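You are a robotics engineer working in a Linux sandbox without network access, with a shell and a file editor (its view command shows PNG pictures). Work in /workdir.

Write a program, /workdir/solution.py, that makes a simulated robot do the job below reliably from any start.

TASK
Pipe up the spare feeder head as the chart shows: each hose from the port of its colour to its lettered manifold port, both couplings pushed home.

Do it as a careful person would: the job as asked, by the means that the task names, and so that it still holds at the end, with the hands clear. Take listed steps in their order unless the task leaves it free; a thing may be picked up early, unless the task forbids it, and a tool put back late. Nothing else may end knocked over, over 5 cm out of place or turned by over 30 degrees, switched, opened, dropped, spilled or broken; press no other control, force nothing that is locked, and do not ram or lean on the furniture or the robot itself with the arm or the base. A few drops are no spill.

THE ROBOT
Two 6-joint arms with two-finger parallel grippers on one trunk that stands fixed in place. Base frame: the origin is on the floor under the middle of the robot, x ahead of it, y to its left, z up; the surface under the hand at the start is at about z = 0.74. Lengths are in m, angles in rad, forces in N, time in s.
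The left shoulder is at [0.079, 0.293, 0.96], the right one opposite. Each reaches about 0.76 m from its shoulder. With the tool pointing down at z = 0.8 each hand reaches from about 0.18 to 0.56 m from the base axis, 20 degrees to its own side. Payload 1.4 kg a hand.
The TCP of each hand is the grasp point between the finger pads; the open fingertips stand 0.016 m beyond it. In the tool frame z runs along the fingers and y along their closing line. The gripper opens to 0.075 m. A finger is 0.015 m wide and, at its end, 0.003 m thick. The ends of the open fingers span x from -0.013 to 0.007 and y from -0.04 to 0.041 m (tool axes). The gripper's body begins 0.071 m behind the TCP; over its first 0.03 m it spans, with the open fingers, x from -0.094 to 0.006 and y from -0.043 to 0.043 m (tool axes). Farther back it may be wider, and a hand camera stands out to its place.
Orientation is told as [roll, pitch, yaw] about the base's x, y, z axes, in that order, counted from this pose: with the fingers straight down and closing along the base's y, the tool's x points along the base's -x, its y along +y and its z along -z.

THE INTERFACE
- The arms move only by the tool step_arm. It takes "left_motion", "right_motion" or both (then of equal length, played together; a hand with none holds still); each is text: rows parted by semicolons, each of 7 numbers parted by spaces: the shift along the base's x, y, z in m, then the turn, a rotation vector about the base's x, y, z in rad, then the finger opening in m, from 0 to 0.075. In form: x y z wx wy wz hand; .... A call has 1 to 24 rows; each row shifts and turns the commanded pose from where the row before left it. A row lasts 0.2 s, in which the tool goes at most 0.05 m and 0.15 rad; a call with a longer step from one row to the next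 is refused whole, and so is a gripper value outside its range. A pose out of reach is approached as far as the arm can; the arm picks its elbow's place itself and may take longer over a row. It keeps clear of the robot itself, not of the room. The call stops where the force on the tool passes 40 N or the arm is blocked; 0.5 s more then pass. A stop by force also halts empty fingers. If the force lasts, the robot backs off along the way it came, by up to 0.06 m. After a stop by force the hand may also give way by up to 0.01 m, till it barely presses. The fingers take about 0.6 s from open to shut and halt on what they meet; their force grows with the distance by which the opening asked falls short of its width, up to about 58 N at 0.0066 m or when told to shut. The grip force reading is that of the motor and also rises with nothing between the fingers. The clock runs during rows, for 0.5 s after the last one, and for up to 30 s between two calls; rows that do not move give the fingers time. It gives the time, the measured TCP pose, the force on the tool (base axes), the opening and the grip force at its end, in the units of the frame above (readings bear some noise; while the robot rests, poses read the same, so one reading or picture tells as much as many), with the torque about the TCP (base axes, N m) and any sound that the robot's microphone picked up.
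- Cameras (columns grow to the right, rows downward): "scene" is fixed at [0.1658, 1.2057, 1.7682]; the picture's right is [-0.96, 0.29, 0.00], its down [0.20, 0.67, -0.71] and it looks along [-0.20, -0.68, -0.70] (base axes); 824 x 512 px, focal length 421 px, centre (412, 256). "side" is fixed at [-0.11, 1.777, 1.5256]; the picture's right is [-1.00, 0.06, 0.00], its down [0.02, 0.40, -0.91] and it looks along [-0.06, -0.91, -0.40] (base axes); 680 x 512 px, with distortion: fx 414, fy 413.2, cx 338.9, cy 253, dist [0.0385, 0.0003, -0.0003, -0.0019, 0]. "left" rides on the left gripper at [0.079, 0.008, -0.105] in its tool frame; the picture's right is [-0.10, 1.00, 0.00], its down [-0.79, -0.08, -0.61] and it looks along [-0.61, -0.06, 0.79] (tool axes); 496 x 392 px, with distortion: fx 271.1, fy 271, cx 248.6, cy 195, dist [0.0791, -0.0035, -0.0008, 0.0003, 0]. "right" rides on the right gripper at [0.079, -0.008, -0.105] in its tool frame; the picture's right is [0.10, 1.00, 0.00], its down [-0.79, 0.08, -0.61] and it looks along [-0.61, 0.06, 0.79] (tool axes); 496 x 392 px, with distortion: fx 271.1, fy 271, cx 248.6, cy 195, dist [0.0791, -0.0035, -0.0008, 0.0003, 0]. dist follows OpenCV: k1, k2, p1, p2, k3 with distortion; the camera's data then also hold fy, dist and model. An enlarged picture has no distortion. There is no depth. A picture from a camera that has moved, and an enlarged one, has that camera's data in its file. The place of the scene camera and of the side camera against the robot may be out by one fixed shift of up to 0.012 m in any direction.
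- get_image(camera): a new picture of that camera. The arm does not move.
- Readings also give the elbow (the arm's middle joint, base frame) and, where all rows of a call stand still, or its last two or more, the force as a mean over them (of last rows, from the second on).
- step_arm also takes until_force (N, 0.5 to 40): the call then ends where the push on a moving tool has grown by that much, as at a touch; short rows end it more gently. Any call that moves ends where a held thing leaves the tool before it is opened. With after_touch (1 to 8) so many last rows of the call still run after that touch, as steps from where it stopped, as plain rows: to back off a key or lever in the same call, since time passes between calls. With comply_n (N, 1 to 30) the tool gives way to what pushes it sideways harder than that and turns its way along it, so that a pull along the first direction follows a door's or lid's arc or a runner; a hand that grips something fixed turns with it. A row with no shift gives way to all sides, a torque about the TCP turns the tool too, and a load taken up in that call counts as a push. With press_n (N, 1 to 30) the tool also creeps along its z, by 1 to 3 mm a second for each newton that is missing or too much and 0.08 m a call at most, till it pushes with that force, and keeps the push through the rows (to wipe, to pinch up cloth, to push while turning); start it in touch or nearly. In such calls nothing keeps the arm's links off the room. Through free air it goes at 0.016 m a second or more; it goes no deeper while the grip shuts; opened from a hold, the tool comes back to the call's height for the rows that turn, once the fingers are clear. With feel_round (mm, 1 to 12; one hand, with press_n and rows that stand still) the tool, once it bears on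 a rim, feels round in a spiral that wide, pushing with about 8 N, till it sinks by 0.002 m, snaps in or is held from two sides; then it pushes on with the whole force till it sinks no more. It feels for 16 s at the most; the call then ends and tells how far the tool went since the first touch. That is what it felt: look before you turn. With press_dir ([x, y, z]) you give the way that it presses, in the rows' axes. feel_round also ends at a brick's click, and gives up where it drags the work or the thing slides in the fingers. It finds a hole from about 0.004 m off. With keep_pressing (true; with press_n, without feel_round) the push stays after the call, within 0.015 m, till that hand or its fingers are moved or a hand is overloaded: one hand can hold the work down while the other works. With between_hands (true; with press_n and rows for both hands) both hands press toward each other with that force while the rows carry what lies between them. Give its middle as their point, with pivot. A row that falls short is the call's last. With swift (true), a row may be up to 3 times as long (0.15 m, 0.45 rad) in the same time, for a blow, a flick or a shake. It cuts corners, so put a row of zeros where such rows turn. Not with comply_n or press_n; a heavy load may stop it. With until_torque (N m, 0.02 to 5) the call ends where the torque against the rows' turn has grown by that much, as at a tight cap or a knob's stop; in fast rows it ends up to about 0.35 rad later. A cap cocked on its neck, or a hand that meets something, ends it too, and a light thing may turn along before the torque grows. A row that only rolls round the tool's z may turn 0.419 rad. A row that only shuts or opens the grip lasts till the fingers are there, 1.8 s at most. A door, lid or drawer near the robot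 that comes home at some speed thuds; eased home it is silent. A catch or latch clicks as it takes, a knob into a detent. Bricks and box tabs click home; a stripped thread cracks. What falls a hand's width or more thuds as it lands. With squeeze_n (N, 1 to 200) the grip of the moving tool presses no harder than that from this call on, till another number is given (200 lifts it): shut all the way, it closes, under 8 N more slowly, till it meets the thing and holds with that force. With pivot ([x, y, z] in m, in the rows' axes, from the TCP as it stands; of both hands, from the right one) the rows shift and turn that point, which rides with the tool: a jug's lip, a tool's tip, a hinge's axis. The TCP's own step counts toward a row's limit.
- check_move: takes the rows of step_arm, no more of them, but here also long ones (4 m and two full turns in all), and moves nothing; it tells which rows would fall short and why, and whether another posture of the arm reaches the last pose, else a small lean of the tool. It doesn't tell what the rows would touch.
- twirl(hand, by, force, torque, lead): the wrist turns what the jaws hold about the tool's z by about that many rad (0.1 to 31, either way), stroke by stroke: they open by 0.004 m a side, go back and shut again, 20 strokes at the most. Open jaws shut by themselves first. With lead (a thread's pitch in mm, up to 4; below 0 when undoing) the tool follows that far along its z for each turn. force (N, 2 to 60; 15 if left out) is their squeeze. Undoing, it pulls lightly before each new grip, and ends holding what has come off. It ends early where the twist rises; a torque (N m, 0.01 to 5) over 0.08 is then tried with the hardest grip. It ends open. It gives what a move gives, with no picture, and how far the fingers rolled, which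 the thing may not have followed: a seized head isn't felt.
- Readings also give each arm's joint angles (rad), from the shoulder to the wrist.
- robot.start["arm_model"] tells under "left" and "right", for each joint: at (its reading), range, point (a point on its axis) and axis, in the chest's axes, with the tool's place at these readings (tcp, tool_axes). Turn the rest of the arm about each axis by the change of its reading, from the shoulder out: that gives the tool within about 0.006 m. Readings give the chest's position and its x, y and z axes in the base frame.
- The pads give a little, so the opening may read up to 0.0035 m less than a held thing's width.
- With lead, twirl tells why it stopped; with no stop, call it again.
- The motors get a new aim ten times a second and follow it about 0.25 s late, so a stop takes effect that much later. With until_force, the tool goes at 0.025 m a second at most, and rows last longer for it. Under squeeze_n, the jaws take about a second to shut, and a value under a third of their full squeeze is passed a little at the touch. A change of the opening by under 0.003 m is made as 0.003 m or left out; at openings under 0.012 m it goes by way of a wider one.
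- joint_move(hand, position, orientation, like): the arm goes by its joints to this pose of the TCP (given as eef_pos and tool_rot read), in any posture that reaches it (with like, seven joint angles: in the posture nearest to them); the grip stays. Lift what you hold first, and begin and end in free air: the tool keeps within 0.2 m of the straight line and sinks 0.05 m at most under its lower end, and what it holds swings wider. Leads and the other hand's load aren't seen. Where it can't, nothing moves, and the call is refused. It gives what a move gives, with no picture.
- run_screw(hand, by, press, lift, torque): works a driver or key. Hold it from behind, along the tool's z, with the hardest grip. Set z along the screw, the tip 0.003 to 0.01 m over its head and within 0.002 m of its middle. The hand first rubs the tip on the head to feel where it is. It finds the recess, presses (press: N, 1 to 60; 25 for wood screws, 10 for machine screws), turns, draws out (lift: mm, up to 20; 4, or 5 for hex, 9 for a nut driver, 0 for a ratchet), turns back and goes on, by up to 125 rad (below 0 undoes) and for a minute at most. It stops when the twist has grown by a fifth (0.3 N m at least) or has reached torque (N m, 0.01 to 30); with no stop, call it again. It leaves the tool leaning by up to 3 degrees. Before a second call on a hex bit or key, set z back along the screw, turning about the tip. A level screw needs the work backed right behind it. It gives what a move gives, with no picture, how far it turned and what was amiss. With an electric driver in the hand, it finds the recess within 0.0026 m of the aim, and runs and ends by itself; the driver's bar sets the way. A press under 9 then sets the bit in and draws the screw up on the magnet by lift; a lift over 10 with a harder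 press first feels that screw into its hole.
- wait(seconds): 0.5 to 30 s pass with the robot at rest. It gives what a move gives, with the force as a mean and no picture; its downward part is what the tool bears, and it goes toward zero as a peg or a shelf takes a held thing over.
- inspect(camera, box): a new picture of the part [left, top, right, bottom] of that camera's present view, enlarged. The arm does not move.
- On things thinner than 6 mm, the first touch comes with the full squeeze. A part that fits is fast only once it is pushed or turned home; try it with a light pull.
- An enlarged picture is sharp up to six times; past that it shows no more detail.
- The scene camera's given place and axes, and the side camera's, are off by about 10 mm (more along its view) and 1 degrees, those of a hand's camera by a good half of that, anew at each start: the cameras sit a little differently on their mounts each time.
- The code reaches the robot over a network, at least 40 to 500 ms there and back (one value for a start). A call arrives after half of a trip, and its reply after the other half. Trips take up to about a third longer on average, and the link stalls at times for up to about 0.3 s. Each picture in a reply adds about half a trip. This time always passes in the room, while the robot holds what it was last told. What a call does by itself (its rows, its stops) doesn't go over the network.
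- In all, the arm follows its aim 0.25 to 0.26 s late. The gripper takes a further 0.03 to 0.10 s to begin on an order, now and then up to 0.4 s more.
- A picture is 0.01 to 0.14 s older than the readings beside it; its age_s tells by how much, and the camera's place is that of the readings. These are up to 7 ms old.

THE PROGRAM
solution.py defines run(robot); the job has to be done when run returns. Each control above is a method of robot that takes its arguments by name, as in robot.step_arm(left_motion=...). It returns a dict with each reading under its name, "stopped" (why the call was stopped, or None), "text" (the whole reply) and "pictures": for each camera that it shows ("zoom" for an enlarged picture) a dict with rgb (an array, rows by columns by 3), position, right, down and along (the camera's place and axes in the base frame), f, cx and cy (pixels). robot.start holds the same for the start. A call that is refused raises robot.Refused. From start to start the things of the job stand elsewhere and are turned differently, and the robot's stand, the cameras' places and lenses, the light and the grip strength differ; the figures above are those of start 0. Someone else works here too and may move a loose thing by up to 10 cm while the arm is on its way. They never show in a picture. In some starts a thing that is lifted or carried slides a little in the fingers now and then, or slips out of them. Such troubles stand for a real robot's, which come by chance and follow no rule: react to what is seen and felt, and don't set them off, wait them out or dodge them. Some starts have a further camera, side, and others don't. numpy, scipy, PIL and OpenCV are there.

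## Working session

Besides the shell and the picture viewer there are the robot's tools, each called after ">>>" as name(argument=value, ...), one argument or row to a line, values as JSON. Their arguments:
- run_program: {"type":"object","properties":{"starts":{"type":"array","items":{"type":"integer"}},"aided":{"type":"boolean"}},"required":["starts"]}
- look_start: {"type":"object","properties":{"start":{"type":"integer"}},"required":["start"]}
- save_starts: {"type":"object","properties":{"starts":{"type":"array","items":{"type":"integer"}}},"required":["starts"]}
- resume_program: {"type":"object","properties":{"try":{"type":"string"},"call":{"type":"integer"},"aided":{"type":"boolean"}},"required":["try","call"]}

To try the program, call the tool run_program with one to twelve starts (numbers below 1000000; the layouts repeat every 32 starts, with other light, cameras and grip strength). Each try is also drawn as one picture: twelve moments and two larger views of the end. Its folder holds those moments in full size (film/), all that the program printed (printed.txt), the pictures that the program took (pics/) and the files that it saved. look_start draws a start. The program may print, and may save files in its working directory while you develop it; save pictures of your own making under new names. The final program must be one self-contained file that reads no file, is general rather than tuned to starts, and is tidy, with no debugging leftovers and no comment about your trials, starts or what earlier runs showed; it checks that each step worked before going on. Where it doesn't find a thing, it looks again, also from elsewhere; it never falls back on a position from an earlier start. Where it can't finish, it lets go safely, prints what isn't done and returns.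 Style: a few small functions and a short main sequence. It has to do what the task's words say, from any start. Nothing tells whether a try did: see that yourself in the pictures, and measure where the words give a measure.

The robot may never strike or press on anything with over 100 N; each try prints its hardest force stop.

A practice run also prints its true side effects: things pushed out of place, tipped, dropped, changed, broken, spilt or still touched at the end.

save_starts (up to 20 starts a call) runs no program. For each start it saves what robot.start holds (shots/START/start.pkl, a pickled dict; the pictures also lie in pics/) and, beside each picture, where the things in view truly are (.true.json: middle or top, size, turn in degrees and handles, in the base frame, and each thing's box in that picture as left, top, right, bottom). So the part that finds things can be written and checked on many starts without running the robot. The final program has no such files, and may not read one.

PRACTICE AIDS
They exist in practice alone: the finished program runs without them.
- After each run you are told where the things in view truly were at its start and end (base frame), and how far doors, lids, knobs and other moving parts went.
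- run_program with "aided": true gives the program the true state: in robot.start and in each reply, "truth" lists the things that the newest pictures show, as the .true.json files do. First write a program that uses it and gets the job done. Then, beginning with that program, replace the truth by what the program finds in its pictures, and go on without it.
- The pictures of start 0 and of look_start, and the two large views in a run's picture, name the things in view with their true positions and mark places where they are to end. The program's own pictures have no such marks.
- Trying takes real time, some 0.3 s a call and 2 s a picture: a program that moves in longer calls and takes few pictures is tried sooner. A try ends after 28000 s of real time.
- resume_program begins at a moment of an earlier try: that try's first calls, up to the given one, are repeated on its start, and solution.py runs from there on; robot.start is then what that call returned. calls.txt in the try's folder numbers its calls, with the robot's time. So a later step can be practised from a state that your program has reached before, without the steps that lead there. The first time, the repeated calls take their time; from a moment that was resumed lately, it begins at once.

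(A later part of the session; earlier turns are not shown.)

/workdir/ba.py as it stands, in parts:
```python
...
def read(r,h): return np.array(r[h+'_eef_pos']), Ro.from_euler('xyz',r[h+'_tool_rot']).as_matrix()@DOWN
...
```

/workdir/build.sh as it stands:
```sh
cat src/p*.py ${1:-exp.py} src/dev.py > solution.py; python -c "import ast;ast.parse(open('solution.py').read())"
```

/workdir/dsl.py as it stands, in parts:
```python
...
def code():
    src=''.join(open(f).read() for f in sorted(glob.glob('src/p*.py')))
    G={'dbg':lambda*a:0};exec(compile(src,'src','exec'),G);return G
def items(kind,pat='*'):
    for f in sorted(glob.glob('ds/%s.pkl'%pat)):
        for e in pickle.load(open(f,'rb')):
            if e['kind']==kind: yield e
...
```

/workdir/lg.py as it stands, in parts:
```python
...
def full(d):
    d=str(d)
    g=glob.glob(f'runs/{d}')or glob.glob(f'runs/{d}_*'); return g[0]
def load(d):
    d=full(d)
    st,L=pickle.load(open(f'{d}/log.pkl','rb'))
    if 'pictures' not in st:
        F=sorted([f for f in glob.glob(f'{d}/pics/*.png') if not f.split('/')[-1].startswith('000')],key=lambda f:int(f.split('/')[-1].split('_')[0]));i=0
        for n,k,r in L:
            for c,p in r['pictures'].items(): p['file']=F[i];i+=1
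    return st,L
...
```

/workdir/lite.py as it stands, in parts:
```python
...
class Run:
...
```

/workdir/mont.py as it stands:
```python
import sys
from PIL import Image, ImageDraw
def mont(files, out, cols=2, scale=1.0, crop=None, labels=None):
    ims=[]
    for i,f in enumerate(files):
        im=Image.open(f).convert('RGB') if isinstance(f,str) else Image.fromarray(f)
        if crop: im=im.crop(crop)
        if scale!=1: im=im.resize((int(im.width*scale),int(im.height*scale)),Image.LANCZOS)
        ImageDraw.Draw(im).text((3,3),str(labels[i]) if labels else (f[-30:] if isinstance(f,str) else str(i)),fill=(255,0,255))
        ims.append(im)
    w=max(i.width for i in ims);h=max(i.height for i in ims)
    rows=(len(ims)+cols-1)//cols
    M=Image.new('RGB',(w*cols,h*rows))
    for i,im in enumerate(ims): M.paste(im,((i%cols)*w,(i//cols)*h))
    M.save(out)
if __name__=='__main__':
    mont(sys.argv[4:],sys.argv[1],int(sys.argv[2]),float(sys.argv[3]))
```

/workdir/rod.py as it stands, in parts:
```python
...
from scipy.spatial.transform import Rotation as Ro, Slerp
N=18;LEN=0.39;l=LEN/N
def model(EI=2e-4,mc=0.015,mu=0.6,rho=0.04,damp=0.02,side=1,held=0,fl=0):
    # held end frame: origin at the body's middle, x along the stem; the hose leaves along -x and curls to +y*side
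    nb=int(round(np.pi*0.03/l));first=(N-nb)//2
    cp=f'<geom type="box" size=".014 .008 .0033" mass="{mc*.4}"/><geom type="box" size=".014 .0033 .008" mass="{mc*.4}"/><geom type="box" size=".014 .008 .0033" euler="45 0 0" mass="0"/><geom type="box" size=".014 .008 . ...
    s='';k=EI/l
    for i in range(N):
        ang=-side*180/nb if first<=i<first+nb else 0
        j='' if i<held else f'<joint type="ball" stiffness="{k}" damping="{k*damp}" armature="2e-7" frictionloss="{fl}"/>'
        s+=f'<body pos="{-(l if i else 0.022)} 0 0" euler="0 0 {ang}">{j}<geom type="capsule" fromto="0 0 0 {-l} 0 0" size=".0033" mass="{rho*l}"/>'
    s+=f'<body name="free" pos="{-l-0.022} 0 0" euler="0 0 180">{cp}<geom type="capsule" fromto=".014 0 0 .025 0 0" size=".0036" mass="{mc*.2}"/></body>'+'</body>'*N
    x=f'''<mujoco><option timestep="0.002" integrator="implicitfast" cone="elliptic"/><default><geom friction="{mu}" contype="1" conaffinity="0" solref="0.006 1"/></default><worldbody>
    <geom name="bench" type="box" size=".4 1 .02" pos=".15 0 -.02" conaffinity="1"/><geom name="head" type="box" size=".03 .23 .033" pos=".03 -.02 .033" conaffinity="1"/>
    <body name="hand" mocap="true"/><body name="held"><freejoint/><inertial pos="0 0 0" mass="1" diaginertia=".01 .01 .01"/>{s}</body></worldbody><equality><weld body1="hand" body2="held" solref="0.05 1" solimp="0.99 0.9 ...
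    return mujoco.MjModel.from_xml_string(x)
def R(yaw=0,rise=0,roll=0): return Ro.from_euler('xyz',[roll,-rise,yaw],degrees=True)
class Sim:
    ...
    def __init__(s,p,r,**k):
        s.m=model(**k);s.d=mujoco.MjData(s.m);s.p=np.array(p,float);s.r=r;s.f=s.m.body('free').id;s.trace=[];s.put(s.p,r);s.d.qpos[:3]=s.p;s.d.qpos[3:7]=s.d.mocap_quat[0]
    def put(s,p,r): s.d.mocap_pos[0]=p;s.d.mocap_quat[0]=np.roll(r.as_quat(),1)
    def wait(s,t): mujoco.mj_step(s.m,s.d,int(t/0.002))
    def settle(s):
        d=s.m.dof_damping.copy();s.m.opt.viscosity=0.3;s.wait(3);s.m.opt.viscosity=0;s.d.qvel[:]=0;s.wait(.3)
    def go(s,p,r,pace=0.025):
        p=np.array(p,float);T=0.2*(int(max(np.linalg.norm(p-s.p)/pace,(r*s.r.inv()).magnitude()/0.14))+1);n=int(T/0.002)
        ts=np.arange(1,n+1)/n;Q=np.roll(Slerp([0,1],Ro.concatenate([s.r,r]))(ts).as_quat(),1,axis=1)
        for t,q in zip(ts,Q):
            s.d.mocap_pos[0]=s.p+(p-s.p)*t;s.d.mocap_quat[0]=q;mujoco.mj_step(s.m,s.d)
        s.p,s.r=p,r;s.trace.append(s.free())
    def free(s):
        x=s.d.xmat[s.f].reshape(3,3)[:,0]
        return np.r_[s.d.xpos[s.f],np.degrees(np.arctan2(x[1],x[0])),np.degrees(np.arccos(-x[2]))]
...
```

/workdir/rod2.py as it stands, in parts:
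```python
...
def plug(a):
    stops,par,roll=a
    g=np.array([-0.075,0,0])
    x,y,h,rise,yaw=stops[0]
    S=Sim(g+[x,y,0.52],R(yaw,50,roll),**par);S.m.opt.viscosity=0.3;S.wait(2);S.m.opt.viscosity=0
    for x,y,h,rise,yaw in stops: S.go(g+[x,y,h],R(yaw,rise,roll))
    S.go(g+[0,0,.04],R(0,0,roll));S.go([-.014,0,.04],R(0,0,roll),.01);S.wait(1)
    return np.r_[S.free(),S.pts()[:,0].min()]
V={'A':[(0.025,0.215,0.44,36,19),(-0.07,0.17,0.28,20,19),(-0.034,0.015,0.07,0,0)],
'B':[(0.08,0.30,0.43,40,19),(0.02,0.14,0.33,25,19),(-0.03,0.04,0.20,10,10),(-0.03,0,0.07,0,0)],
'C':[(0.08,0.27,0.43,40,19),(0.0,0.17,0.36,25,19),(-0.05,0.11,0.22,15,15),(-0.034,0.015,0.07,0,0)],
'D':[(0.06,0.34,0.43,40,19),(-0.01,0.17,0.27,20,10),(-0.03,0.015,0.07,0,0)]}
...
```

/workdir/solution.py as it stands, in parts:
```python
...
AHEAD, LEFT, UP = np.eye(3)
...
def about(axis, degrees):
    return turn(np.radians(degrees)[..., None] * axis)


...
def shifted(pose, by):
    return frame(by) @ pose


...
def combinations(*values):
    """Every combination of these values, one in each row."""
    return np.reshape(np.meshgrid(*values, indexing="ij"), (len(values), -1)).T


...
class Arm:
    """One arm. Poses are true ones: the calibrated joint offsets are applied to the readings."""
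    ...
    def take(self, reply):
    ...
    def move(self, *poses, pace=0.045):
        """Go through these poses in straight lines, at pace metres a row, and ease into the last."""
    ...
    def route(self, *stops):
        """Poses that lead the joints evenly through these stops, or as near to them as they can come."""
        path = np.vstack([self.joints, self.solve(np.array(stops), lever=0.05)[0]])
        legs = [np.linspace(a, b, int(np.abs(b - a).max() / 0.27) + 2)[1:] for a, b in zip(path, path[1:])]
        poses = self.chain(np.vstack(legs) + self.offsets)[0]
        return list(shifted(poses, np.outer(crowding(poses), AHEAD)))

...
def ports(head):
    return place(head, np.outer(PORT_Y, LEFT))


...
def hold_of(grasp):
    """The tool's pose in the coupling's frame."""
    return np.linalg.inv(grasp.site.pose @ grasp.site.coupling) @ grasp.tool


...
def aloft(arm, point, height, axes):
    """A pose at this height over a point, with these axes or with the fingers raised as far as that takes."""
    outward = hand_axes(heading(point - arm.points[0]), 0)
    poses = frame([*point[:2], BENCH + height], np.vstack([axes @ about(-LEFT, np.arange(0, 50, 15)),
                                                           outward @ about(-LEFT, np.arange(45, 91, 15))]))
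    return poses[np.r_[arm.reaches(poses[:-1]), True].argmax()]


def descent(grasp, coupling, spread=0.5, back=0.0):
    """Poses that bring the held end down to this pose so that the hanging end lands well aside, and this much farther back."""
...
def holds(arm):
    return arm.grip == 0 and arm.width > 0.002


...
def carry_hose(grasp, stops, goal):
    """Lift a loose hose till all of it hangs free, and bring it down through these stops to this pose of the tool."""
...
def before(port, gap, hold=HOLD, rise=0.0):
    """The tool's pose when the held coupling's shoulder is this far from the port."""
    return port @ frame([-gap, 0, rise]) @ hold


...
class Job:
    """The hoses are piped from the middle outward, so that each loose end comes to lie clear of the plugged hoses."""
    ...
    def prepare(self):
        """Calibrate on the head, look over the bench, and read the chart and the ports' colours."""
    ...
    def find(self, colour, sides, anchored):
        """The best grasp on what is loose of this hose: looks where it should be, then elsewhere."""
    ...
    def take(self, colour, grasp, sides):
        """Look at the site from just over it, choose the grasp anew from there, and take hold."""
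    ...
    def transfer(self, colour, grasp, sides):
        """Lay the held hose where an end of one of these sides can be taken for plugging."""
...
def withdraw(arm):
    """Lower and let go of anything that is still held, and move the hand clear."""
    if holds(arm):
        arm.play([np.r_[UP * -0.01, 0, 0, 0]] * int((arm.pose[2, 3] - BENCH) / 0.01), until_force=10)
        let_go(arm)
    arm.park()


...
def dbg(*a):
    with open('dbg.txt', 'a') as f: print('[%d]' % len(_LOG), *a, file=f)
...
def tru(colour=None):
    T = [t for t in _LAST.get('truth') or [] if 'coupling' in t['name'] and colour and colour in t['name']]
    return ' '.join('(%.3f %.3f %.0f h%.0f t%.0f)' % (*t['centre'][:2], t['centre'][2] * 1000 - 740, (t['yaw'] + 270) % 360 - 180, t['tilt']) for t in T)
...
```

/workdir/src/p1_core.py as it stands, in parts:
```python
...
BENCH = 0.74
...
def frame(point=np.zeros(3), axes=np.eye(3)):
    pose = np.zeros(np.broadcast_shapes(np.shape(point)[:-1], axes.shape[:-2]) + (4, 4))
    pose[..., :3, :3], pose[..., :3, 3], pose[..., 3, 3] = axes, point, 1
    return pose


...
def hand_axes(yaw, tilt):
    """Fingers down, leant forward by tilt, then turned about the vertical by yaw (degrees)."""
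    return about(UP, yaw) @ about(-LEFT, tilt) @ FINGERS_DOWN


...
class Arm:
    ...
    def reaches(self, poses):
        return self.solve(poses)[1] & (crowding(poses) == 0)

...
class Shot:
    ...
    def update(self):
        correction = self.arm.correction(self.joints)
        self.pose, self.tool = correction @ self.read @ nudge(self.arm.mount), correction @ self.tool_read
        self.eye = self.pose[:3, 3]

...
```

```bash
cd /workdir; sed -i 's/LEN=0.39/LEN=0.42/' rod.py; cat > rod4.py <<'E'
from rod2 import *
import itertools
def one(par):
    S=Sim([-0.1,0,0.52],R(0,40),**par);S.settle();o=(S.free()-[-0.1,0,0.52,0,0])[[0,1,2,4]]
    return o,plug((V['A'],par,0))
if __name__=='__main__':
    PP=[dict(EI=a,mc=b,mu=c,rho=d) for a,b,d in ((4e-4,.003,.03),(7e-4,.008,.04),(7e-4,.002,.07),(14e-4,.025,.03)) for c in (.07,.15,.3,1)]
    with mp.Pool(2) as P:
        for p,r in zip(PP,P.map(one,PP)): print(p,*r)
E
python rod4.py; python - <<'E'
import pickle,numpy as np
np.set_printoptions(precision=3,suppress=True,linewidth=200)
C=pickle.load(open('/workdir/carries.pkl','rb'))
k=0
for c in C:
    if c[7] and max(s[1][2] for s in c[8])>1.1 and k<14:
        k+=1
        s=[s for s in c[8][1:] if s[1][2]<1.1 and len(s[5])==2]
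        print(c[0][-2:],c[6],end=' ')
        for n,p,r,w,rows,T,t in s[:3]:
            f=min(T,key=lambda a:a[0][2]);print(round(p[2]-.74,2),(f[0]-s[-1][1])[:2]*[1,c[6]],round(((f[1]+180)%180-90)*c[6]),end=' | ')
        print()
E
```

```text
{'EI': 0.0004, 'mc': 0.003, 'mu': 0.07, 'rho': 0.03} [-0.045  0.048 -0.408 14.01 ] [-0.026  0.115  0.009 27.33  93.54  -0.222]
{'EI': 0.0004, 'mc': 0.003, 'mu': 0.15, 'rho': 0.03} [-0.045  0.048 -0.408 14.01 ] [-0.136  0.192  0.009 69.511 93.496 -0.228]
{'EI': 0.0004, 'mc': 0.003, 'mu': 0.3, 'rho': 0.03} [-0.045  0.048 -0.408 14.01 ] [-0.124  0.22   0.009 67.325 93.594 -0.228]
{'EI': 0.0004, 'mc': 0.003, 'mu': 1, 'rho': 0.03} [-0.045  0.048 -0.408 14.01 ] [-0.098  0.23   0.009 57.805 93.554 -0.226]
{'EI': 0.0007, 'mc': 0.008, 'mu': 0.07, 'rho': 0.04} [-0.048  0.037 -0.41  10.594] [-0.029  0.13   0.009 30.519 92.306 -0.222]
{'EI': 0.0007, 'mc': 0.008, 'mu': 0.15, 'rho': 0.04} [-0.048  0.037 -0.41  10.594] [-0.139  0.195  0.009 71.16  92.361 -0.228]
{'EI': 0.0007, 'mc': 0.008, 'mu': 0.3, 'rho': 0.04} [-0.048  0.037 -0.41  10.594] [-0.134  0.214  0.009 70.813 92.457 -0.229]
{'EI': 0.0007, 'mc': 0.008, 'mu': 1, 'rho': 0.04} [-0.048  0.037 -0.41  10.594] [-0.131  0.213  0.009 68.442 92.37  -0.229]
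{'EI': 0.0007, 'mc': 0.002, 'mu': 0.07, 'rho': 0.07} [-0.04   0.069 -0.402 20.635] [-0.255  0.041 -0.202 95.116  9.353 -0.255]
{'EI': 0.0007, 'mc': 0.002, 'mu': 0.15, 'rho': 0.07} [-0.04   0.069 -0.402 20.635] [-0.082  0.168  0.009 50.682 94.433 -0.226]
{'EI': 0.0007, 'mc': 0.002, 'mu': 0.3, 'rho': 0.07} [-0.04   0.069 -0.402 20.635] [-0.111  0.213  0.009 61.467 94.455 -0.228]
{'EI': 0.0007, 'mc': 0.002, 'mu': 1, 'rho': 0.07} [-0.04   0.069 -0.402 20.635] [-0.049  0.167  0.009 27.564 94.294 -0.227]
{'EI': 0.0014, 'mc': 0.025, 'mu': 0.07, 'rho': 0.03} [-0.056  0.021 -0.409  7.333] [-0.054  0.153  0.008 41.877 90.005 -0.224]
{'EI': 0.0014, 'mc': 0.025, 'mu': 0.15, 'rho': 0.03} [-0.056  0.021 -0.409  7.333] [-0.132  0.188  0.008 68.952 90.005 -0.227]
{'EI': 0.0014, 'mc': 0.025, 'mu': 0.3, 'rho': 0.03} [-0.056  0.021 -0.409  7.333] [-0.132  0.188  0.008 68.279 90.005 -0.227]
{'EI': 0.0014, 'mc': 0.025, 'mu': 1, 'rho': 0.03} [-0.056  0.021 -0.409  7.333] [-0.136  0.19   0.008 65.866 90.006 -0.229]
17 -1 0.09 [-0.045  0.193] 44 | 0.05 [-0.044  0.16 ] 33 | 0.05 [-0.044  0.16 ] 35 | 
17 1 0.14 [-0.061  0.25 ] 64 | 0.05 [-0.032  0.182] 38 | 0.05 [-0.032  0.182] 39 | 
17 1 0.12 [-0.01   0.234] 46 | 0.05 [-0.006  0.159] 25 | 0.05 [-0.006  0.158] 26 | 
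17 -1 0.1 [-0.074  0.18 ] 57 | 0.05 [-0.067  0.137] 44 | 0.05 [-0.068  0.134] 43 | 
17 -1 0.09 [-0.039  0.209] 47 | 0.05 [-0.033  0.159] 33 | 0.05 [-0.033  0.158] 36 | 
17 -1 0.07 [-0.033  0.203] 49 | 0.05 [-0.031  0.169] 38 | 0.05 [-0.032  0.169] 39 | 
20 -1 0.08 [0.042 0.244] 58 | 0.04 [0.031 0.241] 47 | 0.04 [0.033 0.239] 54 | 
20 -1 0.08 [-0.008  0.218] 58 | 0.04 [-0.019  0.193] 53 | 0.04 [-0.016  0.185] 53 | 
20 1 0.12 [-0.089  0.251] 64 | 0.04 [-0.058  0.187] 38 | 0.04 [-0.059  0.184] 39 | 
20 1 0.12 [-0.034  0.22 ] 57 | 0.04 [-0.031  0.173] 38 | 0.04 [-0.031  0.173] 38 | 
20 1 0.12 [-0.153  0.067] 83 | 0.04 [-0.172  0.035] -88 | 0.04 [-0.164  0.026] -84 | 
20 -1 0.13 [-0.081  0.256] 61 | 0.05 [-0.063  0.184] 40 | 0.04 [-0.05   0.161] 35 | 
20 -1 0.08 [-0.012  0.226] 45 | 0.04 [-0.009  0.18 ] 34 | 0.04 [-0.009  0.18 ] 35 | 
23 -1 0.09 [-0.016  0.201] 42 | 0.05 [-0.013  0.167] 32 | 0.05 [-0.013  0.167] 32 | 
```

```bash
cd /workdir; python - <<'E'
s=open('rod.py').read()
s=s.replace('size=".4 1 .02" pos=".15 0 -.02"','size=".8 1 .02" pos=".15 0 -.02"')
s=s.replace("mujoco.mj_step(s.m,s.d)\n","mujoco.mj_step(s.m,s.d)\n            if s.d.xpos[s.f,2]<0.03: s.low=min(s.low,s.d.xpos[s.f,0]);s.far=max(s.far,s.d.xpos[s.f,1])\n").replace("s.trace=[];","s.trace=[];s.low=9;s.far=-9;")
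open('rod.py','w').write(s)
E
cat > rod5.py <<'E'
from rod import *
import sys,multiprocessing as mp
np.set_printoptions(precision=3,suppress=True,linewidth=200)
PAR=[dict(EI=7e-4,mc=0.008,mu=0.1),dict(EI=14e-4,mc=0.025,mu=0.08,rho=.03),dict(EI=7e-4,mc=0.002,mu=0.15,rho=.07),dict(EI=7e-4,mc=0.008,mu=0.3)]
ROLLS=[0,0,30,60,90,135,180,-135,-90,-45]
def plug(a):
    stops,par,roll,seed=a
    g=np.array([-0.075,0,0]);an=np.random.default_rng(seed).uniform(0,6.28);sw=0.04*np.array([np.cos(an),np.sin(an),0])
    x,y,h,rise,yaw=stops[0]
    S=Sim(g+[x,y,0.52]+sw,R(yaw,50,roll),**par);S.m.opt.viscosity=0.3;S.wait(2);S.m.opt.viscosity=0
    S.go(g+[x,y,.52],R(yaw,50,roll),.05);S.wait(seed%4*0.3)
    for x,y,h,rise,yaw in stops: S.go(g+[x,y,h],R(yaw,rise,roll))
    S.go(g+[0,0,.04],R(0,0,roll));S.go([-.014,0,.04],R(0,0,roll),.01);S.wait(1)
    return np.r_[S.free(),S.low,S.far]
def test(P,name,stops):
    res=np.array(P.map(plug,[(stops,p,r,i*10+k) for i,p in enumerate(PAR) for k,r in enumerate(ROLLS)]))
    low=res[:,5].reshape(len(PAR),-1)
    print(name,'worst by roll',(low.min(0)*1e3).round(),'mean %.0f'%(low.mean()*1e3),'far %.0f'%(res[:,6].max()*1e3),'final',np.percentile(res[:,0]*1e3,[10,50,90]).round(),np.percentile(res[:,1]*1e3,[10,50,90]).round(),np.percentile(res[:,3],[10,50,90]).round(),'high',(res[:,2]>.03).sum(),flush=True)
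V={'A':[(0.025,0.215,0.44,36,19),(-0.07,0.17,0.28,20,19),(-0.034,0.015,0.07,0,0)],
'B':[(0.08,0.30,0.43,40,19),(0.02,0.14,0.33,25,19),(-0.03,0.04,0.20,10,10),(-0.03,0,0.07,0,0)],
'E':[(0.06,0.215,0.44,60,19),(-0.02,0.17,0.28,60,19),(-0.034,0.07,0.14,30,10),(-0.03,0,0.06,0,0)],
'F':[(0.06,0.28,0.44,60,19),(0.0,0.15,0.33,60,19),(-0.03,0.05,0.18,30,10),(-0.03,0,0.06,0,0)],
'G':[(0.06,0.28,0.44,60,0),(-0.04,0.17,0.33,60,0),(-0.03,0.05,0.18,30,0),(-0.03,0,0.06,0,0)],
'H':[(0.06,0.28,0.44,60,-20),(-0.04,0.17,0.33,60,-20),(-0.03,0.05,0.18,30,-10),(-0.03,0,0.06,0,0)]}
if __name__=='__main__':
    with mp.Pool(2) as P:
        for k in V: test(P,k,V[k])
E
time python rod5.py
```

```text
A worst by roll [-170. -170. -252. -376. -459. -236. -140. -129. -131. -161.] mean -180 far 333 final [-131.  -83.  -23.] [-122.  148.  192.] [-29.  51.  73.] high 0
B worst by roll [-134. -133. -179. -227. -399. -202.  -94.  -94.  -99. -109.] mean -136 far 382 final [-120.  -65.  -24.] [-16. 132. 181.] [25. 48. 68.] high 0
E worst by roll [-124. -130. -385. -350. -411. -217. -107.  -94. -100. -104.] mean -156 far 353 final [-111.  -56.  -23.] [-120.  114.  171.] [-42.  42.  62.] high 0
F worst by roll [-124. -123. -179. -242. -369. -219. -100.  -96.  -93. -101.] mean -137 far 372 final [-112.  -68.  -21.] [-104.  132.  178.] [-25.  47.  67.] high 0
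G worst by roll [-118. -119. -176. -243. -422. -324. -104. -104.  -92.  -99.] mean -146 far 390 final [-105.  -65.  -24.] [-111.  129.  178.] [-29.  46.  62.] high 0
H worst by roll [-108. -107. -138. -198. -371. -364. -182. -106.  -90.  -94.] mean -137 far 398 final [-107.  -54.  -25.] [-127.  127.  200.] [-30.  41.  64.] high 0
real	2m15.508s
user	4m21.049s
sys	0m0.109s
```

```bash
cd /workdir; cat lite.py dsl.py; cat > t43.py <<'E'
import numpy as np,lite,dsl
G=dsl.code();globals().update({k:v for k,v in G.items() if not k.startswith('__')})
R=lite.Run('031_start23',G);a=R.arms[0]
print(R.head[:3,3],a.low.round(2),a.high.round(2))
for x,h in ((0.46,0.44),(0.42,0.33),(0.37,0.31),(0.36,0.18),(0.40,0.18)):
    print('x',x,'h',h)
    for yaw in (-30,0,30):
        s=''
        for y in np.arange(-0.3,0.55,0.1):
            P=np.arange(30,121,5);ok=a.reaches(frame([x,y,BENCH+h],hand_axes(np.full(len(P),yaw),P)))
            s+=' %3d-%3d'%(P[ok].min(),P[ok].max()) if ok.any() else '    -   '
        print('  yaw %3d'%yaw,s)
E
python t43.py
```

```text
"""calibration of a run (cached), and its shots made with the present source"""
import pickle,os,re,types,numpy as np,cv2,lg,dsl,rp
from mont import mont
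def events(run):
    for l in open(lg.full(run)+'/dbg.txt'):
        m=re.match(r'\[(\d+)\] (\w+)(.*)',l)
        if m: yield int(m[1]),m[2],m[3]
def calib(run):
    f='ds/cal_%s.pkl'%run
    if not os.path.exists(f):
        n=next(n for n,k,r in events(run) if k=='chart')
        G,S,keep,L=rp.replay(run,n)
        j=keep['Job'];pickle.dump((j.head,[(a.offsets,a.mount,a.play_angle,a.tint) for a in j.arms],j.pairs),open(f,'wb'))
    return pickle.load(open(f,'rb'))
class Run:
    def __init__(s,run,G=None):
        s.G=G=G or dsl.code();s.name=run;s.head,cal,s.pairs=calib(run);s.st,s.L=lg.load(run);s.ev=list(events(run))
        rb=types.SimpleNamespace(start=s.st);s.arms=[G['Arm'](rb,h) for h in('left','right')]
        for a,c in zip(s.arms,cal): a.offsets,a.mount,a.play_angle,a.tint=c
        s.ports=s.head@G['frame'](np.outer(G['PORT_Y'],G['LEFT']))
    def at(s,n):
        r=next(e[2] for e in s.L[n-1::-1] if 'left_eef_pos' in e[2])
        for a in s.arms: a.take(r)
    def shot(s,n):
        s.at(n);_,k,r=s.L[n-1];p=list(r['pictures'].values())[0]
        sh=s.G['Shot'](s.arms[k['camera']=='right'],{**p,'rgb':lg.img(p)});sh.truth=r.get('truth');return sh
if __name__=='__main__':
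    import sys
    for r in sys.argv[1:]: calib(r)
import pickle,glob,types,numpy as np,cv2,os,subprocess
from mont import mont
np.set_printoptions(precision=3,suppress=True,linewidth=200)
def code():
    src=''.join(open(f).read() for f in sorted(glob.glob('src/p*.py')))
    G={'dbg':lambda*a:0};exec(compile(src,'src','exec'),G);return G
def items(kind,pat='*'):
    for f in sorted(glob.glob('ds/%s.pkl'%pat)):
        for e in pickle.load(open(f,'rb')):
            if e['kind']==kind: yield e
def shot(G,e):
    s=G['Shot'].__new__(G['Shot']);s.rgb=cv2.imdecode(np.frombuffer(e['png'],np.uint8),1).astype(np.float32)
    for k in ('focal','centre','dist','pose','tool','width'): setattr(s,k,e[k])
    s.eye=s.pose[:3,3];s.arm=types.SimpleNamespace(tint=e['tint'],side=e['side']);return s
def draw(s,pose,edges,G,im=None,col=(255,0,255),k=2):
    if im is None: im=cv2.resize(np.uint8(s.rgb),None,fx=k,fy=k)
    for a,b in s.pixels(G['place'](pose,edges))*k+(k-1)/2: cv2.line(im,tuple(np.int32(a*16)),tuple(np.int32(b*16)),col,1,cv2.LINE_AA,4)
    return im
[0.4699 0.1132 0.7799] [-2.52 -1.48  0.5  -1.48  0.09 -2.  ] [2.96 2.   2.99 1.48 3.05 2.  ]
x 0.46 h 0.44
  yaw -30     -     80-120  65-120  55-120  45-120  45-120  45-115  55-110  70-100
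  yaw   0     -    100-120  80-120  60-115  50-120  45-120  40-120  45-120  50-120
  yaw  30     -       -       -       -     70-100  55-110  45-115  45-120  45-120
x 0.42 h 0.33
  yaw -30   85-120  60-115  45-110  30-110  30-105  30-105  30-105  30- 95  35- 90
  yaw   0     -     80-110  55-105  35-100  30-105  30-105  30-110  30-105  30-105
  yaw  30     -       -       -     75- 80  35- 90  30- 95  30-105  30-105  30-105
x 0.37 h 0.31
  yaw -30   75-120  55-110  35-105  30-105  30-105  30-100  30-100  30- 95  30- 85
  yaw   0     -     75-100  45-100  30-100  30-100  30-105  30-100  30-105  30-100
  yaw  30     -       -       -       -     30- 80  30- 95  30-100  30-100  30-105
x 0.36 h 0.18
  yaw -30   60-110  35-100  30- 90  30- 85  30- 85  30- 75  30- 80  30- 85  30- 85
  yaw   0     -     55- 95  30- 90  30- 90  30- 85  30- 75  30- 70  30- 75  30- 85
  yaw  30     -       -       -     30- 75  30- 80  30- 85  30- 80  30- 75  30- 85
x 0.4 h 0.18
  yaw -30   65-115  40-100  30- 95  30- 90  30- 85  30- 85  30- 85  30- 85  30- 90
  yaw   0     -     60-100  30- 95  30- 90  30- 85  30- 85  30- 80  30- 85  30- 85
  yaw  30     -       -       -     30- 80  30- 85  30- 85  30- 85  30- 85  30- 85
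```

```bash
cd /workdir; cat > exp.py <<'E'


def aloft2(arm, point, height, axes):
    yaw, rise = combinations(np.arange(-180, 180, 15), np.arange(-15, 91, 15)).T
    poses = frame([*point[:2], BENCH + height], about(UP, yaw) @ axes @ about(-LEFT, rise))
    return poses[(abs(yaw) + abs(rise) + 1000 * ~arm.reaches(poses)).argmin()]
VAR = {'F': [(0.06,0.28,0.44,60,19),(0.0,0.15,0.33,60,19),(-0.03,0.05,0.18,30,10),(-0.03,0,0.06,0,0)],
       'H': [(0.05,0.26,0.44,60,-15),(-0.03,0.18,0.31,55,-15),(-0.05,0.09,0.16,25,10),(-0.03,0.01,0.06,0,0)],
       'E': [(0.04,0.24,0.44,55,5),(-0.04,0.19,0.28,45,10),(-0.05,0.1,0.14,20,15),(-0.03,0.01,0.06,0,0)]}
def stops_of(grasp, coupling, name):
    if name == 'A': return descent(grasp, coupling, 0.75, 0.06)
    site, tool = grasp.site, coupling @ hold_of(grasp)
    return [aloft2(grasp.arm, tool[:3, 3] + coupling[:3, :3] @ [x, site.side * y, 0], h, about(UP, site.side * yaw) @ tool[:3, :3] @ about(-LEFT, rise))
            for x, y, h, rise, yaw in VAR[name]]
def run(robot):
    job = Job([Arm(robot, "left"), Arm(robot, "right")])
    job.prepare()
    rng = np.random.default_rng(int(abs(job.head[1, 3]) * 1e5)); colours = ['red', 'green', 'blue']; probe = True
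    while colours and len(_LOG) < 560:
        colour = colours[0]
        grasp = job.find(colour, [-1, 1], False)
        if grasp is None:
            colours.pop(0); continue
        grasp = job.take(colour, grasp, [-1, 1])
        if not grasp: continue
        arm, side = grasp.arm, grasp.site.side
        if grasp.plugs:
            port = job.ports[2 if side < 0 else 7]
            for name in rng.permutation(['A', 'F', 'H', 'E']):
                stops = stops_of(grasp, port, name)
                if probe:
                    probe = False; start = arm.pose
                    ascent = [aloft(arm, start[:3, 3], part * 0.54, start[:3, :3]) for part in (0.3, 0.5, 0.75, 1)]
                    arm.move(shifted(start, UP * 0.04), *arm.route(*ascent, aloft(arm, stops[0][:3, 3], 0.54, stops[0][:3, :3])), pace=0.03)
                    for i in range(14):
                        r = robot.wait(seconds=0.5); dbg('swing', r['time'], tru(colour))
                    ok = arm.move(*arm.route(*stops), before(port, 0.06), pace=0.025)
                else:
                    ok = carry_hose(grasp, stops, before(port, 0.06))
                dbg('VAR', name, side, ok, arm.width, port[:2, 3], tru(colour))
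                if not holds(arm): break
        job.tried = job.tried[-2:]
        job.transfer(colour, grasp, [rng.choice([-side, -side, side])])
    for arm in job.arms: withdraw(arm)
E
sh build.sh; python -c "import ast;ast.parse(open('solution.py').read())"
```

```text
(no output)
```

>>> run_program(
  starts=[1,2,4,6,9,10,11,12,13,15],
  aided=true,
)

```text
start 1: the program ran to its end; ended at 1813 s after 562 calls; force stops 0; side effects: none; picture: runs/032_start1/film.png
truly, at the start (base frame, m): green hose middle [0.449, 0.487, 0.744]; green coupling middle [0.545, 0.571, 0.748], turned -63.0 degrees; green coupling middle [0.573, 0.518, 0.748], turned -63.0 degrees; red hose middle [0.528, 0.528, 0.752]; red coupling middle [0.646, 0.506, 0.748], turned -107.0 degrees; red coupling middle [0.629, 0.448, 0.748], turned -106.0 degrees; blue hose middle [0.646, 0.142, 0.744]; blue coupling middle [0.652, 0.014, 0.748], turned 169.0 degrees; blue coupling middle [0.593, 0.026, 0.748], turned 169.0 degrees; yellow hose middle [0.489, -0.157, 0.744]; yellow coupling middle [0.612, -0.122, 0.748], turned -88.0 degrees; yellow coupling middle [0.614, -0.182, 0.748], turned -88.0 degrees; white hose middle [0.323, -0.264, 0.744]; white coupling middle [0.447, -0.234, 0.748], turned -90.0 degrees; white coupling middle [0.447, -0.294, 0.748], turned -90.0 degrees; jogger pad middle [0.323, 0.685, 0.751], turned 0.0 degrees
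truly, at the end (base frame, m): green hose middle [0.379, 0.396, 0.744]; green coupling middle [0.475, 0.481, 0.748], turned -63.0 degrees; green coupling middle [0.505, 0.424, 0.748], turned -63.0 degrees; red hose middle [0.274, 0.175, 0.742]; red coupling middle [0.41, 0.213, 0.749], turned -83.0 degrees; red coupling middle [0.36, 0.054, 0.749], turned -120.0 degrees; blue hose middle [0.646, 0.142, 0.744]; blue coupling middle [0.652, 0.014, 0.748], turned 169.0 degrees; blue coupling middle [0.593, 0.026, 0.748], turned 169.0 degrees; yellow hose middle [0.489, -0.157, 0.744]; yellow coupling middle [0.612, -0.122, 0.748], turned -88.0 degrees; yellow coupling middle [0.614, -0.182, 0.748], turned -88.0 degrees; white hose middle [0.323, -0.264, 0.744]; white coupling middle [0.447, -0.234, 0.748], turned -90.0 degrees; white coupling middle [0.447, -0.294, 0.748], turned -90.0 degrees; jogger pad middle [0.323, 0.685, 0.751], turned 0.0 degrees

start 2: the program ran to its end; ended at 1924 s after 581 calls; force stops 0; side effects: none; picture: runs/032_start2/film.png
truly, at the start (base frame, m): green hose middle [0.55, 0.546, 0.744]; green coupling middle [0.667, 0.5, 0.748], turned -127.0 degrees; green coupling middle [0.634, 0.448, 0.748], turned -125.0 degrees; red hose middle [0.506, 0.604, 0.746]; red coupling middle [0.619, 0.558, 0.749], turned -120.0 degrees; red coupling middle [0.624, 0.587, 0.75], turned -88.0 degrees; blue hose middle [0.596, 0.169, 0.744]; blue coupling middle [0.644, 0.052, 0.748], turned -170.0 degrees; blue coupling middle [0.585, 0.041, 0.748], turned -170.0 degrees; yellow hose middle [0.376, -0.045, 0.744]; yellow coupling middle [0.503, -0.06, 0.748], turned -110.0 degrees; yellow coupling middle [0.482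, -0.116, 0.748], turned -110.0 degrees; white hose middle [0.563, -0.186, 0.744]; white coupling middle [0.679, -0.132, 0.748], turned -79.0 degrees; white coupling middle [0.69, -0.191, 0.748], turned -79.0 degrees; end cone middle [0.483, -0.555, 0.751], turned -90.0 degrees
truly, at the end (base frame, m): green hose middle [0.548, 0.544, 0.744]; green coupling middle [0.667, 0.5, 0.748], turned -126.0 degrees; green coupling middle [0.634, 0.448, 0.748], turned -125.0 degrees; red hose middle [0.282, -0.062, 0.744]; red coupling middle [0.416, -0.006, 0.749], turned -88.0 degrees; red coupling middle [0.378, -0.175, 0.748], turned -122.0 degrees; blue hose middle [0.596, 0.169, 0.744]; blue coupling middle [0.644, 0.052, 0.748], turned -170.0 degrees; blue coupling middle [0.585, 0.041, 0.748], turned -170.0 degrees; yellow hose middle [0.37, -0.061, 0.744]; yellow coupling middle [0.496, -0.085, 0.748], turned -115.0 degrees; yellow coupling middle [0.476, -0.126, 0.748], turned -107.0 degrees; white hose middle [0.562, -0.187, 0.744]; white coupling middle [0.678, -0.133, 0.748], turned -78.0 degrees; white coupling middle [0.69, -0.191, 0.748], turned -79.0 degrees; thumb nut middle [0.388, 0.696, 0.748], turned -90.0 degrees

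start 4: the program ran to its end; ended at 1895 s after 569 calls; force stops 0; side effects: none; picture: runs/032_start4/film.png
truly, at the start (base frame, m): green hose middle [0.527, 0.571, 0.744]; green coupling middle [0.637, 0.636, 0.748], turned -73.0 degrees; green coupling middle [0.655, 0.578, 0.748], turned -73.0 degrees; red hose middle [0.315, 0.449, 0.744]; red coupling middle [0.439, 0.477, 0.748], turned -91.0 degrees; red coupling middle [0.438, 0.417, 0.748], turned -91.0 degrees; blue hose middle [0.651, 0.225, 0.744]; blue coupling middle [0.654, 0.098, 0.748], turned 168.0 degrees; blue coupling middle [0.596, 0.11, 0.748], turned 168.0 degrees; yellow hose middle [0.575, -0.079, 0.744]; yellow coupling middle [0.681, -0.008, 0.748], turned -70.0 degrees; yellow coupling middle [0.701, -0.065, 0.748], turned -70.0 degrees; white hose middle [0.52, -0.18, 0.744]; white coupling middle [0.634, -0.123, 0.748], turned -77.0 degrees; white coupling middle [0.647, -0.182, 0.748], turned -77.0 degrees; end cone middle [0.483, -0.555, 0.751], turned -90.0 degrees
truly, at the end (base frame, m): green hose middle [0.528, 0.565, 0.744]; green coupling middle [0.636, 0.636, 0.748], turned -71.0 degrees; green coupling middle [0.652, 0.578, 0.748], turned -70.0 degrees; red hose middle [0.294, 0.463, 0.744]; red coupling middle [0.413, 0.522, 0.749], turned -81.0 degrees; red coupling middle [0.415, 0.382, 0.748], turned -109.0 degrees; blue hose middle [0.651, 0.225, 0.744]; blue coupling middle [0.654, 0.098, 0.748], turned 168.0 degrees; blue coupling middle [0.596, 0.11, 0.748], turned 168.0 degrees; yellow hose middle [0.574, -0.079, 0.744]; yellow coupling middle [0.681, -0.008, 0.748], turned -70.0 degrees; yellow coupling middle [0.701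, -0.065, 0.748], turned -70.0 degrees; white hose middle [0.518, -0.18, 0.744]; white coupling middle [0.647, -0.182, 0.748], turned -77.0 degrees; end cone middle [0.483, -0.555, 0.751], turned -90.0 degrees; thumb nut middle [0.388, 0.696, 0.748], turned -90.0 degrees

start 6: the program ran to its end; ended at 1971 s after 590 calls; force stops 1, the hardest at 46 N; side effects: none; picture: runs/032_start6/film.png
truly, at the start (base frame, m): green hose middle [0.574, 0.678, 0.744]; green coupling middle [0.702, 0.68, 0.748], turned -105.0 degrees; green coupling middle [0.687, 0.622, 0.748], turned -105.0 degrees; red hose middle [0.543, 0.498, 0.744]; red coupling middle [0.645, 0.471, 0.748], turned -94.0 degrees; red coupling middle [0.641, 0.411, 0.748], turned -94.0 degrees; blue hose middle [0.642, 0.382, 0.747]; blue coupling middle [0.671, 0.259, 0.749], turned 176.0 degrees; blue coupling middle [0.611, 0.263, 0.748], turned 177.0 degrees; yellow hose middle [0.517, -0.1, 0.746]; yellow coupling middle [0.604, -0.014, 0.748], turned -54.0 degrees; yellow coupling middle [0.639, -0.063, 0.748], turned -54.0 degrees; white hose middle [0.404, -0.101, 0.744]; white coupling middle [0.529, -0.123, 0.748], turned -114.0 degrees; white coupling middle [0.505, -0.178, 0.748], turned -114.0 degrees; end cone middle [0.483, -0.505, 0.751], turned -90.0 degrees
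truly, at the end (base frame, m): green hose middle [0.574, 0.678, 0.744]; green coupling middle [0.702, 0.68, 0.748], turned -105.0 degrees; green coupling middle [0.687, 0.622, 0.748], turned -105.0 degrees; red hose middle [0.328, 0.558, 0.747]; red coupling middle [0.467, 0.641, 0.752], turned -76.0 degrees; red coupling middle [0.379, 0.403, 0.749], turned -108.0 degrees; blue hose middle [0.614, 0.446, 0.744]; blue coupling middle [0.659, 0.325, 0.749], turned -174.0 degrees; blue coupling middle [0.605, 0.327, 0.749], turned -173.0 degrees; yellow hose middle [0.516, -0.1, 0.746]; yellow coupling middle [0.604, -0.014, 0.748], turned -54.0 degrees; yellow coupling middle [0.639, -0.063, 0.748], turned -54.0 degrees; white hose middle [0.39, -0.114, 0.744]; white coupling middle [0.516, -0.111, 0.748], turned -107.0 degrees; white coupling middle [0.505, -0.177, 0.748], turned -104.0 degrees; end cone middle [0.483, -0.505, 0.751], turned -90.0 degrees

start 9: the program ran to its end; ended at 1832 s after 564 calls; force stops 0; side effects: none; picture: runs/032_start9/film.png
truly, at the start (base frame, m): green hose middle [0.457, 0.593, 0.744]; green coupling middle [0.586, 0.569, 0.748], turned -126.0 degrees; green coupling middle [0.551, 0.521, 0.748], turned -126.0 degrees; red hose middle [0.536, 0.423, 0.744]; red coupling middle [0.653, 0.469, 0.748], turned -79.0 degrees; red coupling middle [0.664, 0.411, 0.748], turned -79.0 degrees; blue hose middle [0.6, 0.155, 0.744]; blue coupling middle [0.655, 0.041, 0.748], turned -166.0 degrees; blue coupling middle [0.597, 0.026, 0.748], turned -166.0 degrees; yellow hose middle [0.366, -0.124, 0.744]; yellow coupling middle [0.492, -0.105, 0.748], turned -95.0 degrees; yellow coupling middle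 [0.487, -0.165, 0.748], turned -95.0 degrees; white hose middle [0.52, -0.2, 0.744]; white coupling middle [0.652, -0.186, 0.748], turned -113.0 degrees; white coupling middle [0.628, -0.241, 0.748], turned -113.0 degrees; end cone middle [0.483, -0.605, 0.751], turned -90.0 degrees
truly, at the end (base frame, m): green hose middle [0.457, 0.594, 0.744]; green coupling middle [0.586, 0.569, 0.748], turned -126.0 degrees; green coupling middle [0.551, 0.521, 0.748], turned -127.0 degrees; red hose middle [0.334, 0.499, 0.746]; red coupling middle [0.417, 0.424, 0.749], turned -139.0 degrees; red coupling middle [0.447, 0.441, 0.75], turned -106.0 degrees; blue hose middle [0.601, 0.155, 0.744]; blue coupling middle [0.655, 0.041, 0.748], turned -166.0 degrees; blue coupling middle [0.598, 0.026, 0.748], turned -168.0 degrees; yellow hose middle [0.366, -0.124, 0.744]; yellow coupling middle [0.492, -0.105, 0.748], turned -95.0 degrees; yellow coupling middle [0.487, -0.165, 0.748], turned -95.0 degrees; white hose middle [0.52, -0.2, 0.744]; white coupling middle [0.652, -0.186, 0.748], turned -113.0 degrees; white coupling middle [0.628, -0.241, 0.748], turned -113.0 degrees; jogger pad middle [0.323, 0.685, 0.751], turned 0.0 degrees

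start 10: the program ran to its end; ended at 1853 s after 576 calls; force stops 0; side effects: none; picture: runs/032_start10/film.png
truly, at the start (base frame, m): green hose middle [0.335, 0.441, 0.744]; green coupling middle [0.42, 0.536, 0.748], turned -55.0 degrees; green coupling middle [0.454, 0.487, 0.748], turned -55.0 degrees; red hose middle [0.508, 0.393, 0.744]; red coupling middle [0.625, 0.444, 0.748], turned -80.0 degrees; red coupling middle [0.635, 0.385, 0.748], turned -80.0 degrees; blue hose middle [0.641, 0.166, 0.744]; blue coupling middle [0.646, 0.038, 0.748], turned 169.0 degrees; blue coupling middle [0.587, 0.05, 0.748], turned 169.0 degrees; yellow hose middle [0.315, -0.2, 0.744]; yellow coupling middle [0.425, -0.135, 0.748], turned -73.0 degrees; yellow coupling middle [0.442, -0.193, 0.749], turned -73.0 degrees; white hose middle [0.482, -0.212, 0.744]; white coupling middle [0.6, -0.259, 0.748], turned -125.0 degrees; white coupling middle [0.565, -0.308, 0.748], turned -125.0 degrees; jogger pad middle [0.323, 0.635, 0.751], turned 0.0 degrees
truly, at the end (base frame, m): green hose middle [0.332, 0.441, 0.744]; green coupling middle [0.419, 0.537, 0.748], turned -56.0 degrees; green coupling middle [0.451, 0.483, 0.748], turned -55.0 degrees; red hose middle [0.32, 0.307, 0.745]; red coupling middle [0.446, 0.402, 0.751], turned -104.0 degrees; red coupling middle [0.395, 0.147, 0.748], turned -135.0 degrees; blue hose middle [0.641, 0.166, 0.744]; blue coupling middle [0.646, 0.038, 0.748], turned 169.0 degrees; blue coupling middle [0.587, 0.05, 0.748], turned 169.0 degrees; yellow hose middle [0.317, -0.21, 0.744]; yellow coupling middle [0.422, -0.136, 0.748], turned -68.0 degrees; yellow coupling middle [0.439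, -0.187, 0.749], turned -64.0 degrees; white hose middle [0.482, -0.213, 0.744]; white coupling middle [0.601, -0.26, 0.748], turned -125.0 degrees; white coupling middle [0.565, -0.308, 0.748], turned -125.0 degrees; jogger pad middle [0.323, 0.635, 0.751], turned 0.0 degrees

start 11: the program ran to its end; ended at 1853 s after 563 calls; force stops 0; side effects: none; picture: runs/032_start11/film.png
truly, at the start (base frame, m): green hose middle [0.55, 0.665, 0.745]; green coupling middle [0.675, 0.631, 0.748], turned -125.0 degrees; green coupling middle [0.641, 0.582, 0.748], turned -125.0 degrees; red hose middle [0.414, 0.61, 0.744]; red coupling middle [0.537, 0.576, 0.748], turned -119.0 degrees; red coupling middle [0.508, 0.524, 0.748], turned -119.0 degrees; blue hose middle [0.668, 0.298, 0.744]; blue coupling middle [0.65, 0.169, 0.748], turned 152.0 degrees; blue coupling middle [0.597, 0.197, 0.748], turned 152.0 degrees; yellow hose middle [0.542, -0.027, 0.747]; yellow coupling middle [0.669, -0.013, 0.748], turned -100.0 degrees; yellow coupling middle [0.659, -0.072, 0.748], turned -100.0 degrees; white hose middle [0.336, -0.093, 0.744]; white coupling middle [0.461, -0.117, 0.748], turned -114.0 degrees; white coupling middle [0.436, -0.171, 0.748], turned -114.0 degrees; end cone middle [0.483, -0.505, 0.751], turned -90.0 degrees
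truly, at the end (base frame, m): green hose middle [0.551, 0.665, 0.745]; green coupling middle [0.675, 0.631, 0.748], turned -125.0 degrees; green coupling middle [0.641, 0.582, 0.748], turned -125.0 degrees; red hose middle [0.303, 0.537, 0.744]; red coupling middle [0.413, 0.66, 0.748], turned -59.0 degrees; red coupling middle [0.416, 0.431, 0.749], turned -96.0 degrees; blue hose middle [0.668, 0.298, 0.744]; blue coupling middle [0.65, 0.169, 0.748], turned 152.0 degrees; blue coupling middle [0.597, 0.197, 0.748], turned 152.0 degrees; yellow hose middle [0.542, -0.027, 0.747]; yellow coupling middle [0.669, -0.013, 0.748], turned -100.0 degrees; yellow coupling middle [0.659, -0.072, 0.748], turned -100.0 degrees; white hose middle [0.336, -0.093, 0.744]; white coupling middle [0.461, -0.117, 0.748], turned -114.0 degrees; white coupling middle [0.436, -0.171, 0.748], turned -114.0 degrees; end cone middle [0.483, -0.505, 0.751], turned -90.0 degrees

start 12: the program ran to its end; ended at 1945 s after 578 calls; force stops 0; side effects: none; picture: runs/032_start12/film.png
truly, at the start (base frame, m): green hose middle [0.321, 0.613, 0.744]; green coupling middle [0.442, 0.568, 0.748], turned -127.0 degrees; green coupling middle [0.406, 0.52, 0.748], turned -127.0 degrees; red hose middle [0.558, 0.447, 0.744]; red coupling middle [0.68, 0.483, 0.748], turned -88.0 degrees; red coupling middle [0.683, 0.423, 0.748], turned -88.0 degrees; blue hose middle [0.603, 0.157, 0.744]; blue coupling middle [0.643, 0.035, 0.748], turned -176.0 degrees; blue coupling middle [0.583, 0.031, 0.748], turned -176.0 degrees; yellow hose middle [0.507, -0.123, 0.744]; yellow coupling middle [0.622, -0.063, 0.748], turned -80.0 degrees; yellow coupling middle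 [0.632, -0.122, 0.748], turned -80.0 degrees; white hose middle [0.517, -0.269, 0.744]; white coupling middle [0.629, -0.208, 0.748], turned -75.0 degrees; white coupling middle [0.644, -0.266, 0.748], turned -75.0 degrees; end cone middle [0.483, -0.605, 0.751], turned -90.0 degrees
truly, at the end (base frame, m): green hose middle [0.313, 0.606, 0.744]; green coupling middle [0.442, 0.568, 0.748], turned -127.0 degrees; green coupling middle [0.366, 0.478, 0.748], turned -146.0 degrees; red hose middle [0.301, 0.44, 0.75]; red coupling middle [0.444, 0.453, 0.751], turned -103.0 degrees; red coupling middle [0.361, 0.306, 0.748], turned -140.0 degrees; blue hose middle [0.603, 0.157, 0.744]; blue coupling middle [0.643, 0.035, 0.748], turned -176.0 degrees; blue coupling middle [0.583, 0.031, 0.748], turned -176.0 degrees; yellow hose middle [0.507, -0.121, 0.744]; yellow coupling middle [0.622, -0.063, 0.748], turned -80.0 degrees; yellow coupling middle [0.632, -0.122, 0.748], turned -80.0 degrees; white hose middle [0.517, -0.269, 0.744]; white coupling middle [0.629, -0.208, 0.748], turned -75.0 degrees; white coupling middle [0.644, -0.266, 0.748], turned -75.0 degrees; jogger pad middle [0.323, 0.685, 0.751], turned 0.0 degrees

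start 13: the program ran to its end; ended at 1839 s after 561 calls; force stops 0; side effects: none; picture: runs/032_start13/film.png
truly, at the start (base frame, m): green hose middle [0.518, 0.552, 0.744]; green coupling middle [0.645, 0.55, 0.748], turned -105.0 degrees; green coupling middle [0.63, 0.492, 0.748], turned -105.0 degrees; red hose middle [0.307, 0.285, 0.744]; red coupling middle [0.418, 0.347, 0.748], turned -75.0 degrees; red coupling middle [0.434, 0.29, 0.748], turned -75.0 degrees; blue hose middle [0.622, 0.194, 0.744]; blue coupling middle [0.653, 0.071, 0.748], turned -180.0 degrees; blue coupling middle [0.593, 0.07, 0.748], turned -180.0 degrees; yellow hose middle [0.505, -0.141, 0.747]; yellow coupling middle [0.612, -0.065, 0.748], turned -77.0 degrees; yellow coupling middle [0.625, -0.124, 0.748], turned -77.0 degrees; white hose middle [0.453, -0.16, 0.744]; white coupling middle [0.58, -0.17, 0.749], turned -108.0 degrees; white coupling middle [0.561, -0.227, 0.748], turned -108.0 degrees; end cone middle [0.483, -0.605, 0.751], turned -90.0 degrees
truly, at the end (base frame, m): green hose middle [0.519, 0.554, 0.744]; green coupling middle [0.646, 0.549, 0.748], turned -106.0 degrees; green coupling middle [0.63, 0.492, 0.748], turned -105.0 degrees; red hose middle [0.284, 0.409, 0.745]; red coupling middle [0.413, 0.33, 0.749], turned 80.0 degrees; red coupling middle [0.392, 0.494, 0.749], turned 81.0 degrees; blue hose middle [0.622, 0.194, 0.744]; blue coupling middle [0.653, 0.071, 0.748], turned -180.0 degrees; yellow hose middle [0.504, -0.132, 0.746]; yellow coupling middle [0.62, -0.073, 0.748], turned -86.0 degrees; yellow coupling middle [0.629, -0.138, 0.748], turned -88.0 degrees; white hose middle [0.453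, -0.159, 0.744]; white coupling middle [0.561, -0.227, 0.748], turned -108.0 degrees; jogger pad middle [0.323, 0.685, 0.751], turned 0.0 degrees; thumb nut middle [0.388, 0.646, 0.748], turned -90.0 degrees; thumb nut middle [0.388, 0.709, 0.748], turned -90.0 degrees

start 15: the program ran to its end; ended at 1932 s after 577 calls; force stops 0; side effects: none; picture: runs/032_start15/film.png
truly, at the start (base frame, m): green hose middle [0.545, 0.533, 0.744]; green coupling middle [0.666, 0.575, 0.748], turned -84.0 degrees; green coupling middle [0.672, 0.516, 0.748], turned -84.0 degrees; red hose middle [0.54, 0.387, 0.747]; red coupling middle [0.62, 0.357, 0.748], turned -80.0 degrees; red coupling middle [0.63, 0.298, 0.748], turned -81.0 degrees; blue hose middle [0.605, 0.183, 0.744]; blue coupling middle [0.642, 0.061, 0.748], turned -177.0 degrees; blue coupling middle [0.582, 0.057, 0.748], turned -177.0 degrees; yellow hose middle [0.512, -0.07, 0.781]; yellow coupling middle [0.615, -0.016, 0.749], turned -87.0 degrees; yellow coupling middle [0.625, -0.078, 0.751], turned -83.0 degrees; white hose middle [0.429, -0.205, 0.744]; white coupling middle [0.544, -0.15, 0.748], turned -78.0 degrees; white coupling middle [0.557, -0.208, 0.748], turned -78.0 degrees; jogger pad middle [0.323, 0.685, 0.751], turned 0.0 degrees
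truly, at the end (base frame, m): green hose middle [0.545, 0.533, 0.744]; green coupling middle [0.666, 0.575, 0.748], turned -84.0 degrees; green coupling middle [0.672, 0.516, 0.748], turned -84.0 degrees; red hose middle [0.324, 0.352, 0.746]; red coupling middle [0.386, 0.226, 0.749], turned 1.0 degrees; red coupling middle [0.443, 0.444, 0.749], turned 68.0 degrees; blue hose middle [0.605, 0.183, 0.744]; blue coupling middle [0.642, 0.061, 0.748], turned -177.0 degrees; blue coupling middle [0.582, 0.057, 0.748], turned -177.0 degrees; yellow hose middle [0.465, 0.179, 0.78]; yellow coupling middle [0.538, 0.042, 0.76], turned -173.0 degrees; yellow coupling middle [0.318, 0.134, 0.751], turned 126.0 degrees; white hose middle [0.449, 0.028, 0.774]; white coupling middle [0.547, -0.064, 0.797], turned -150.0 degrees; white coupling middle [0.438, -0.104, 0.748], turned -170.0 degrees; jogger pad middle [0.323, 0.685, 0.751], turned 0.0 degrees
```

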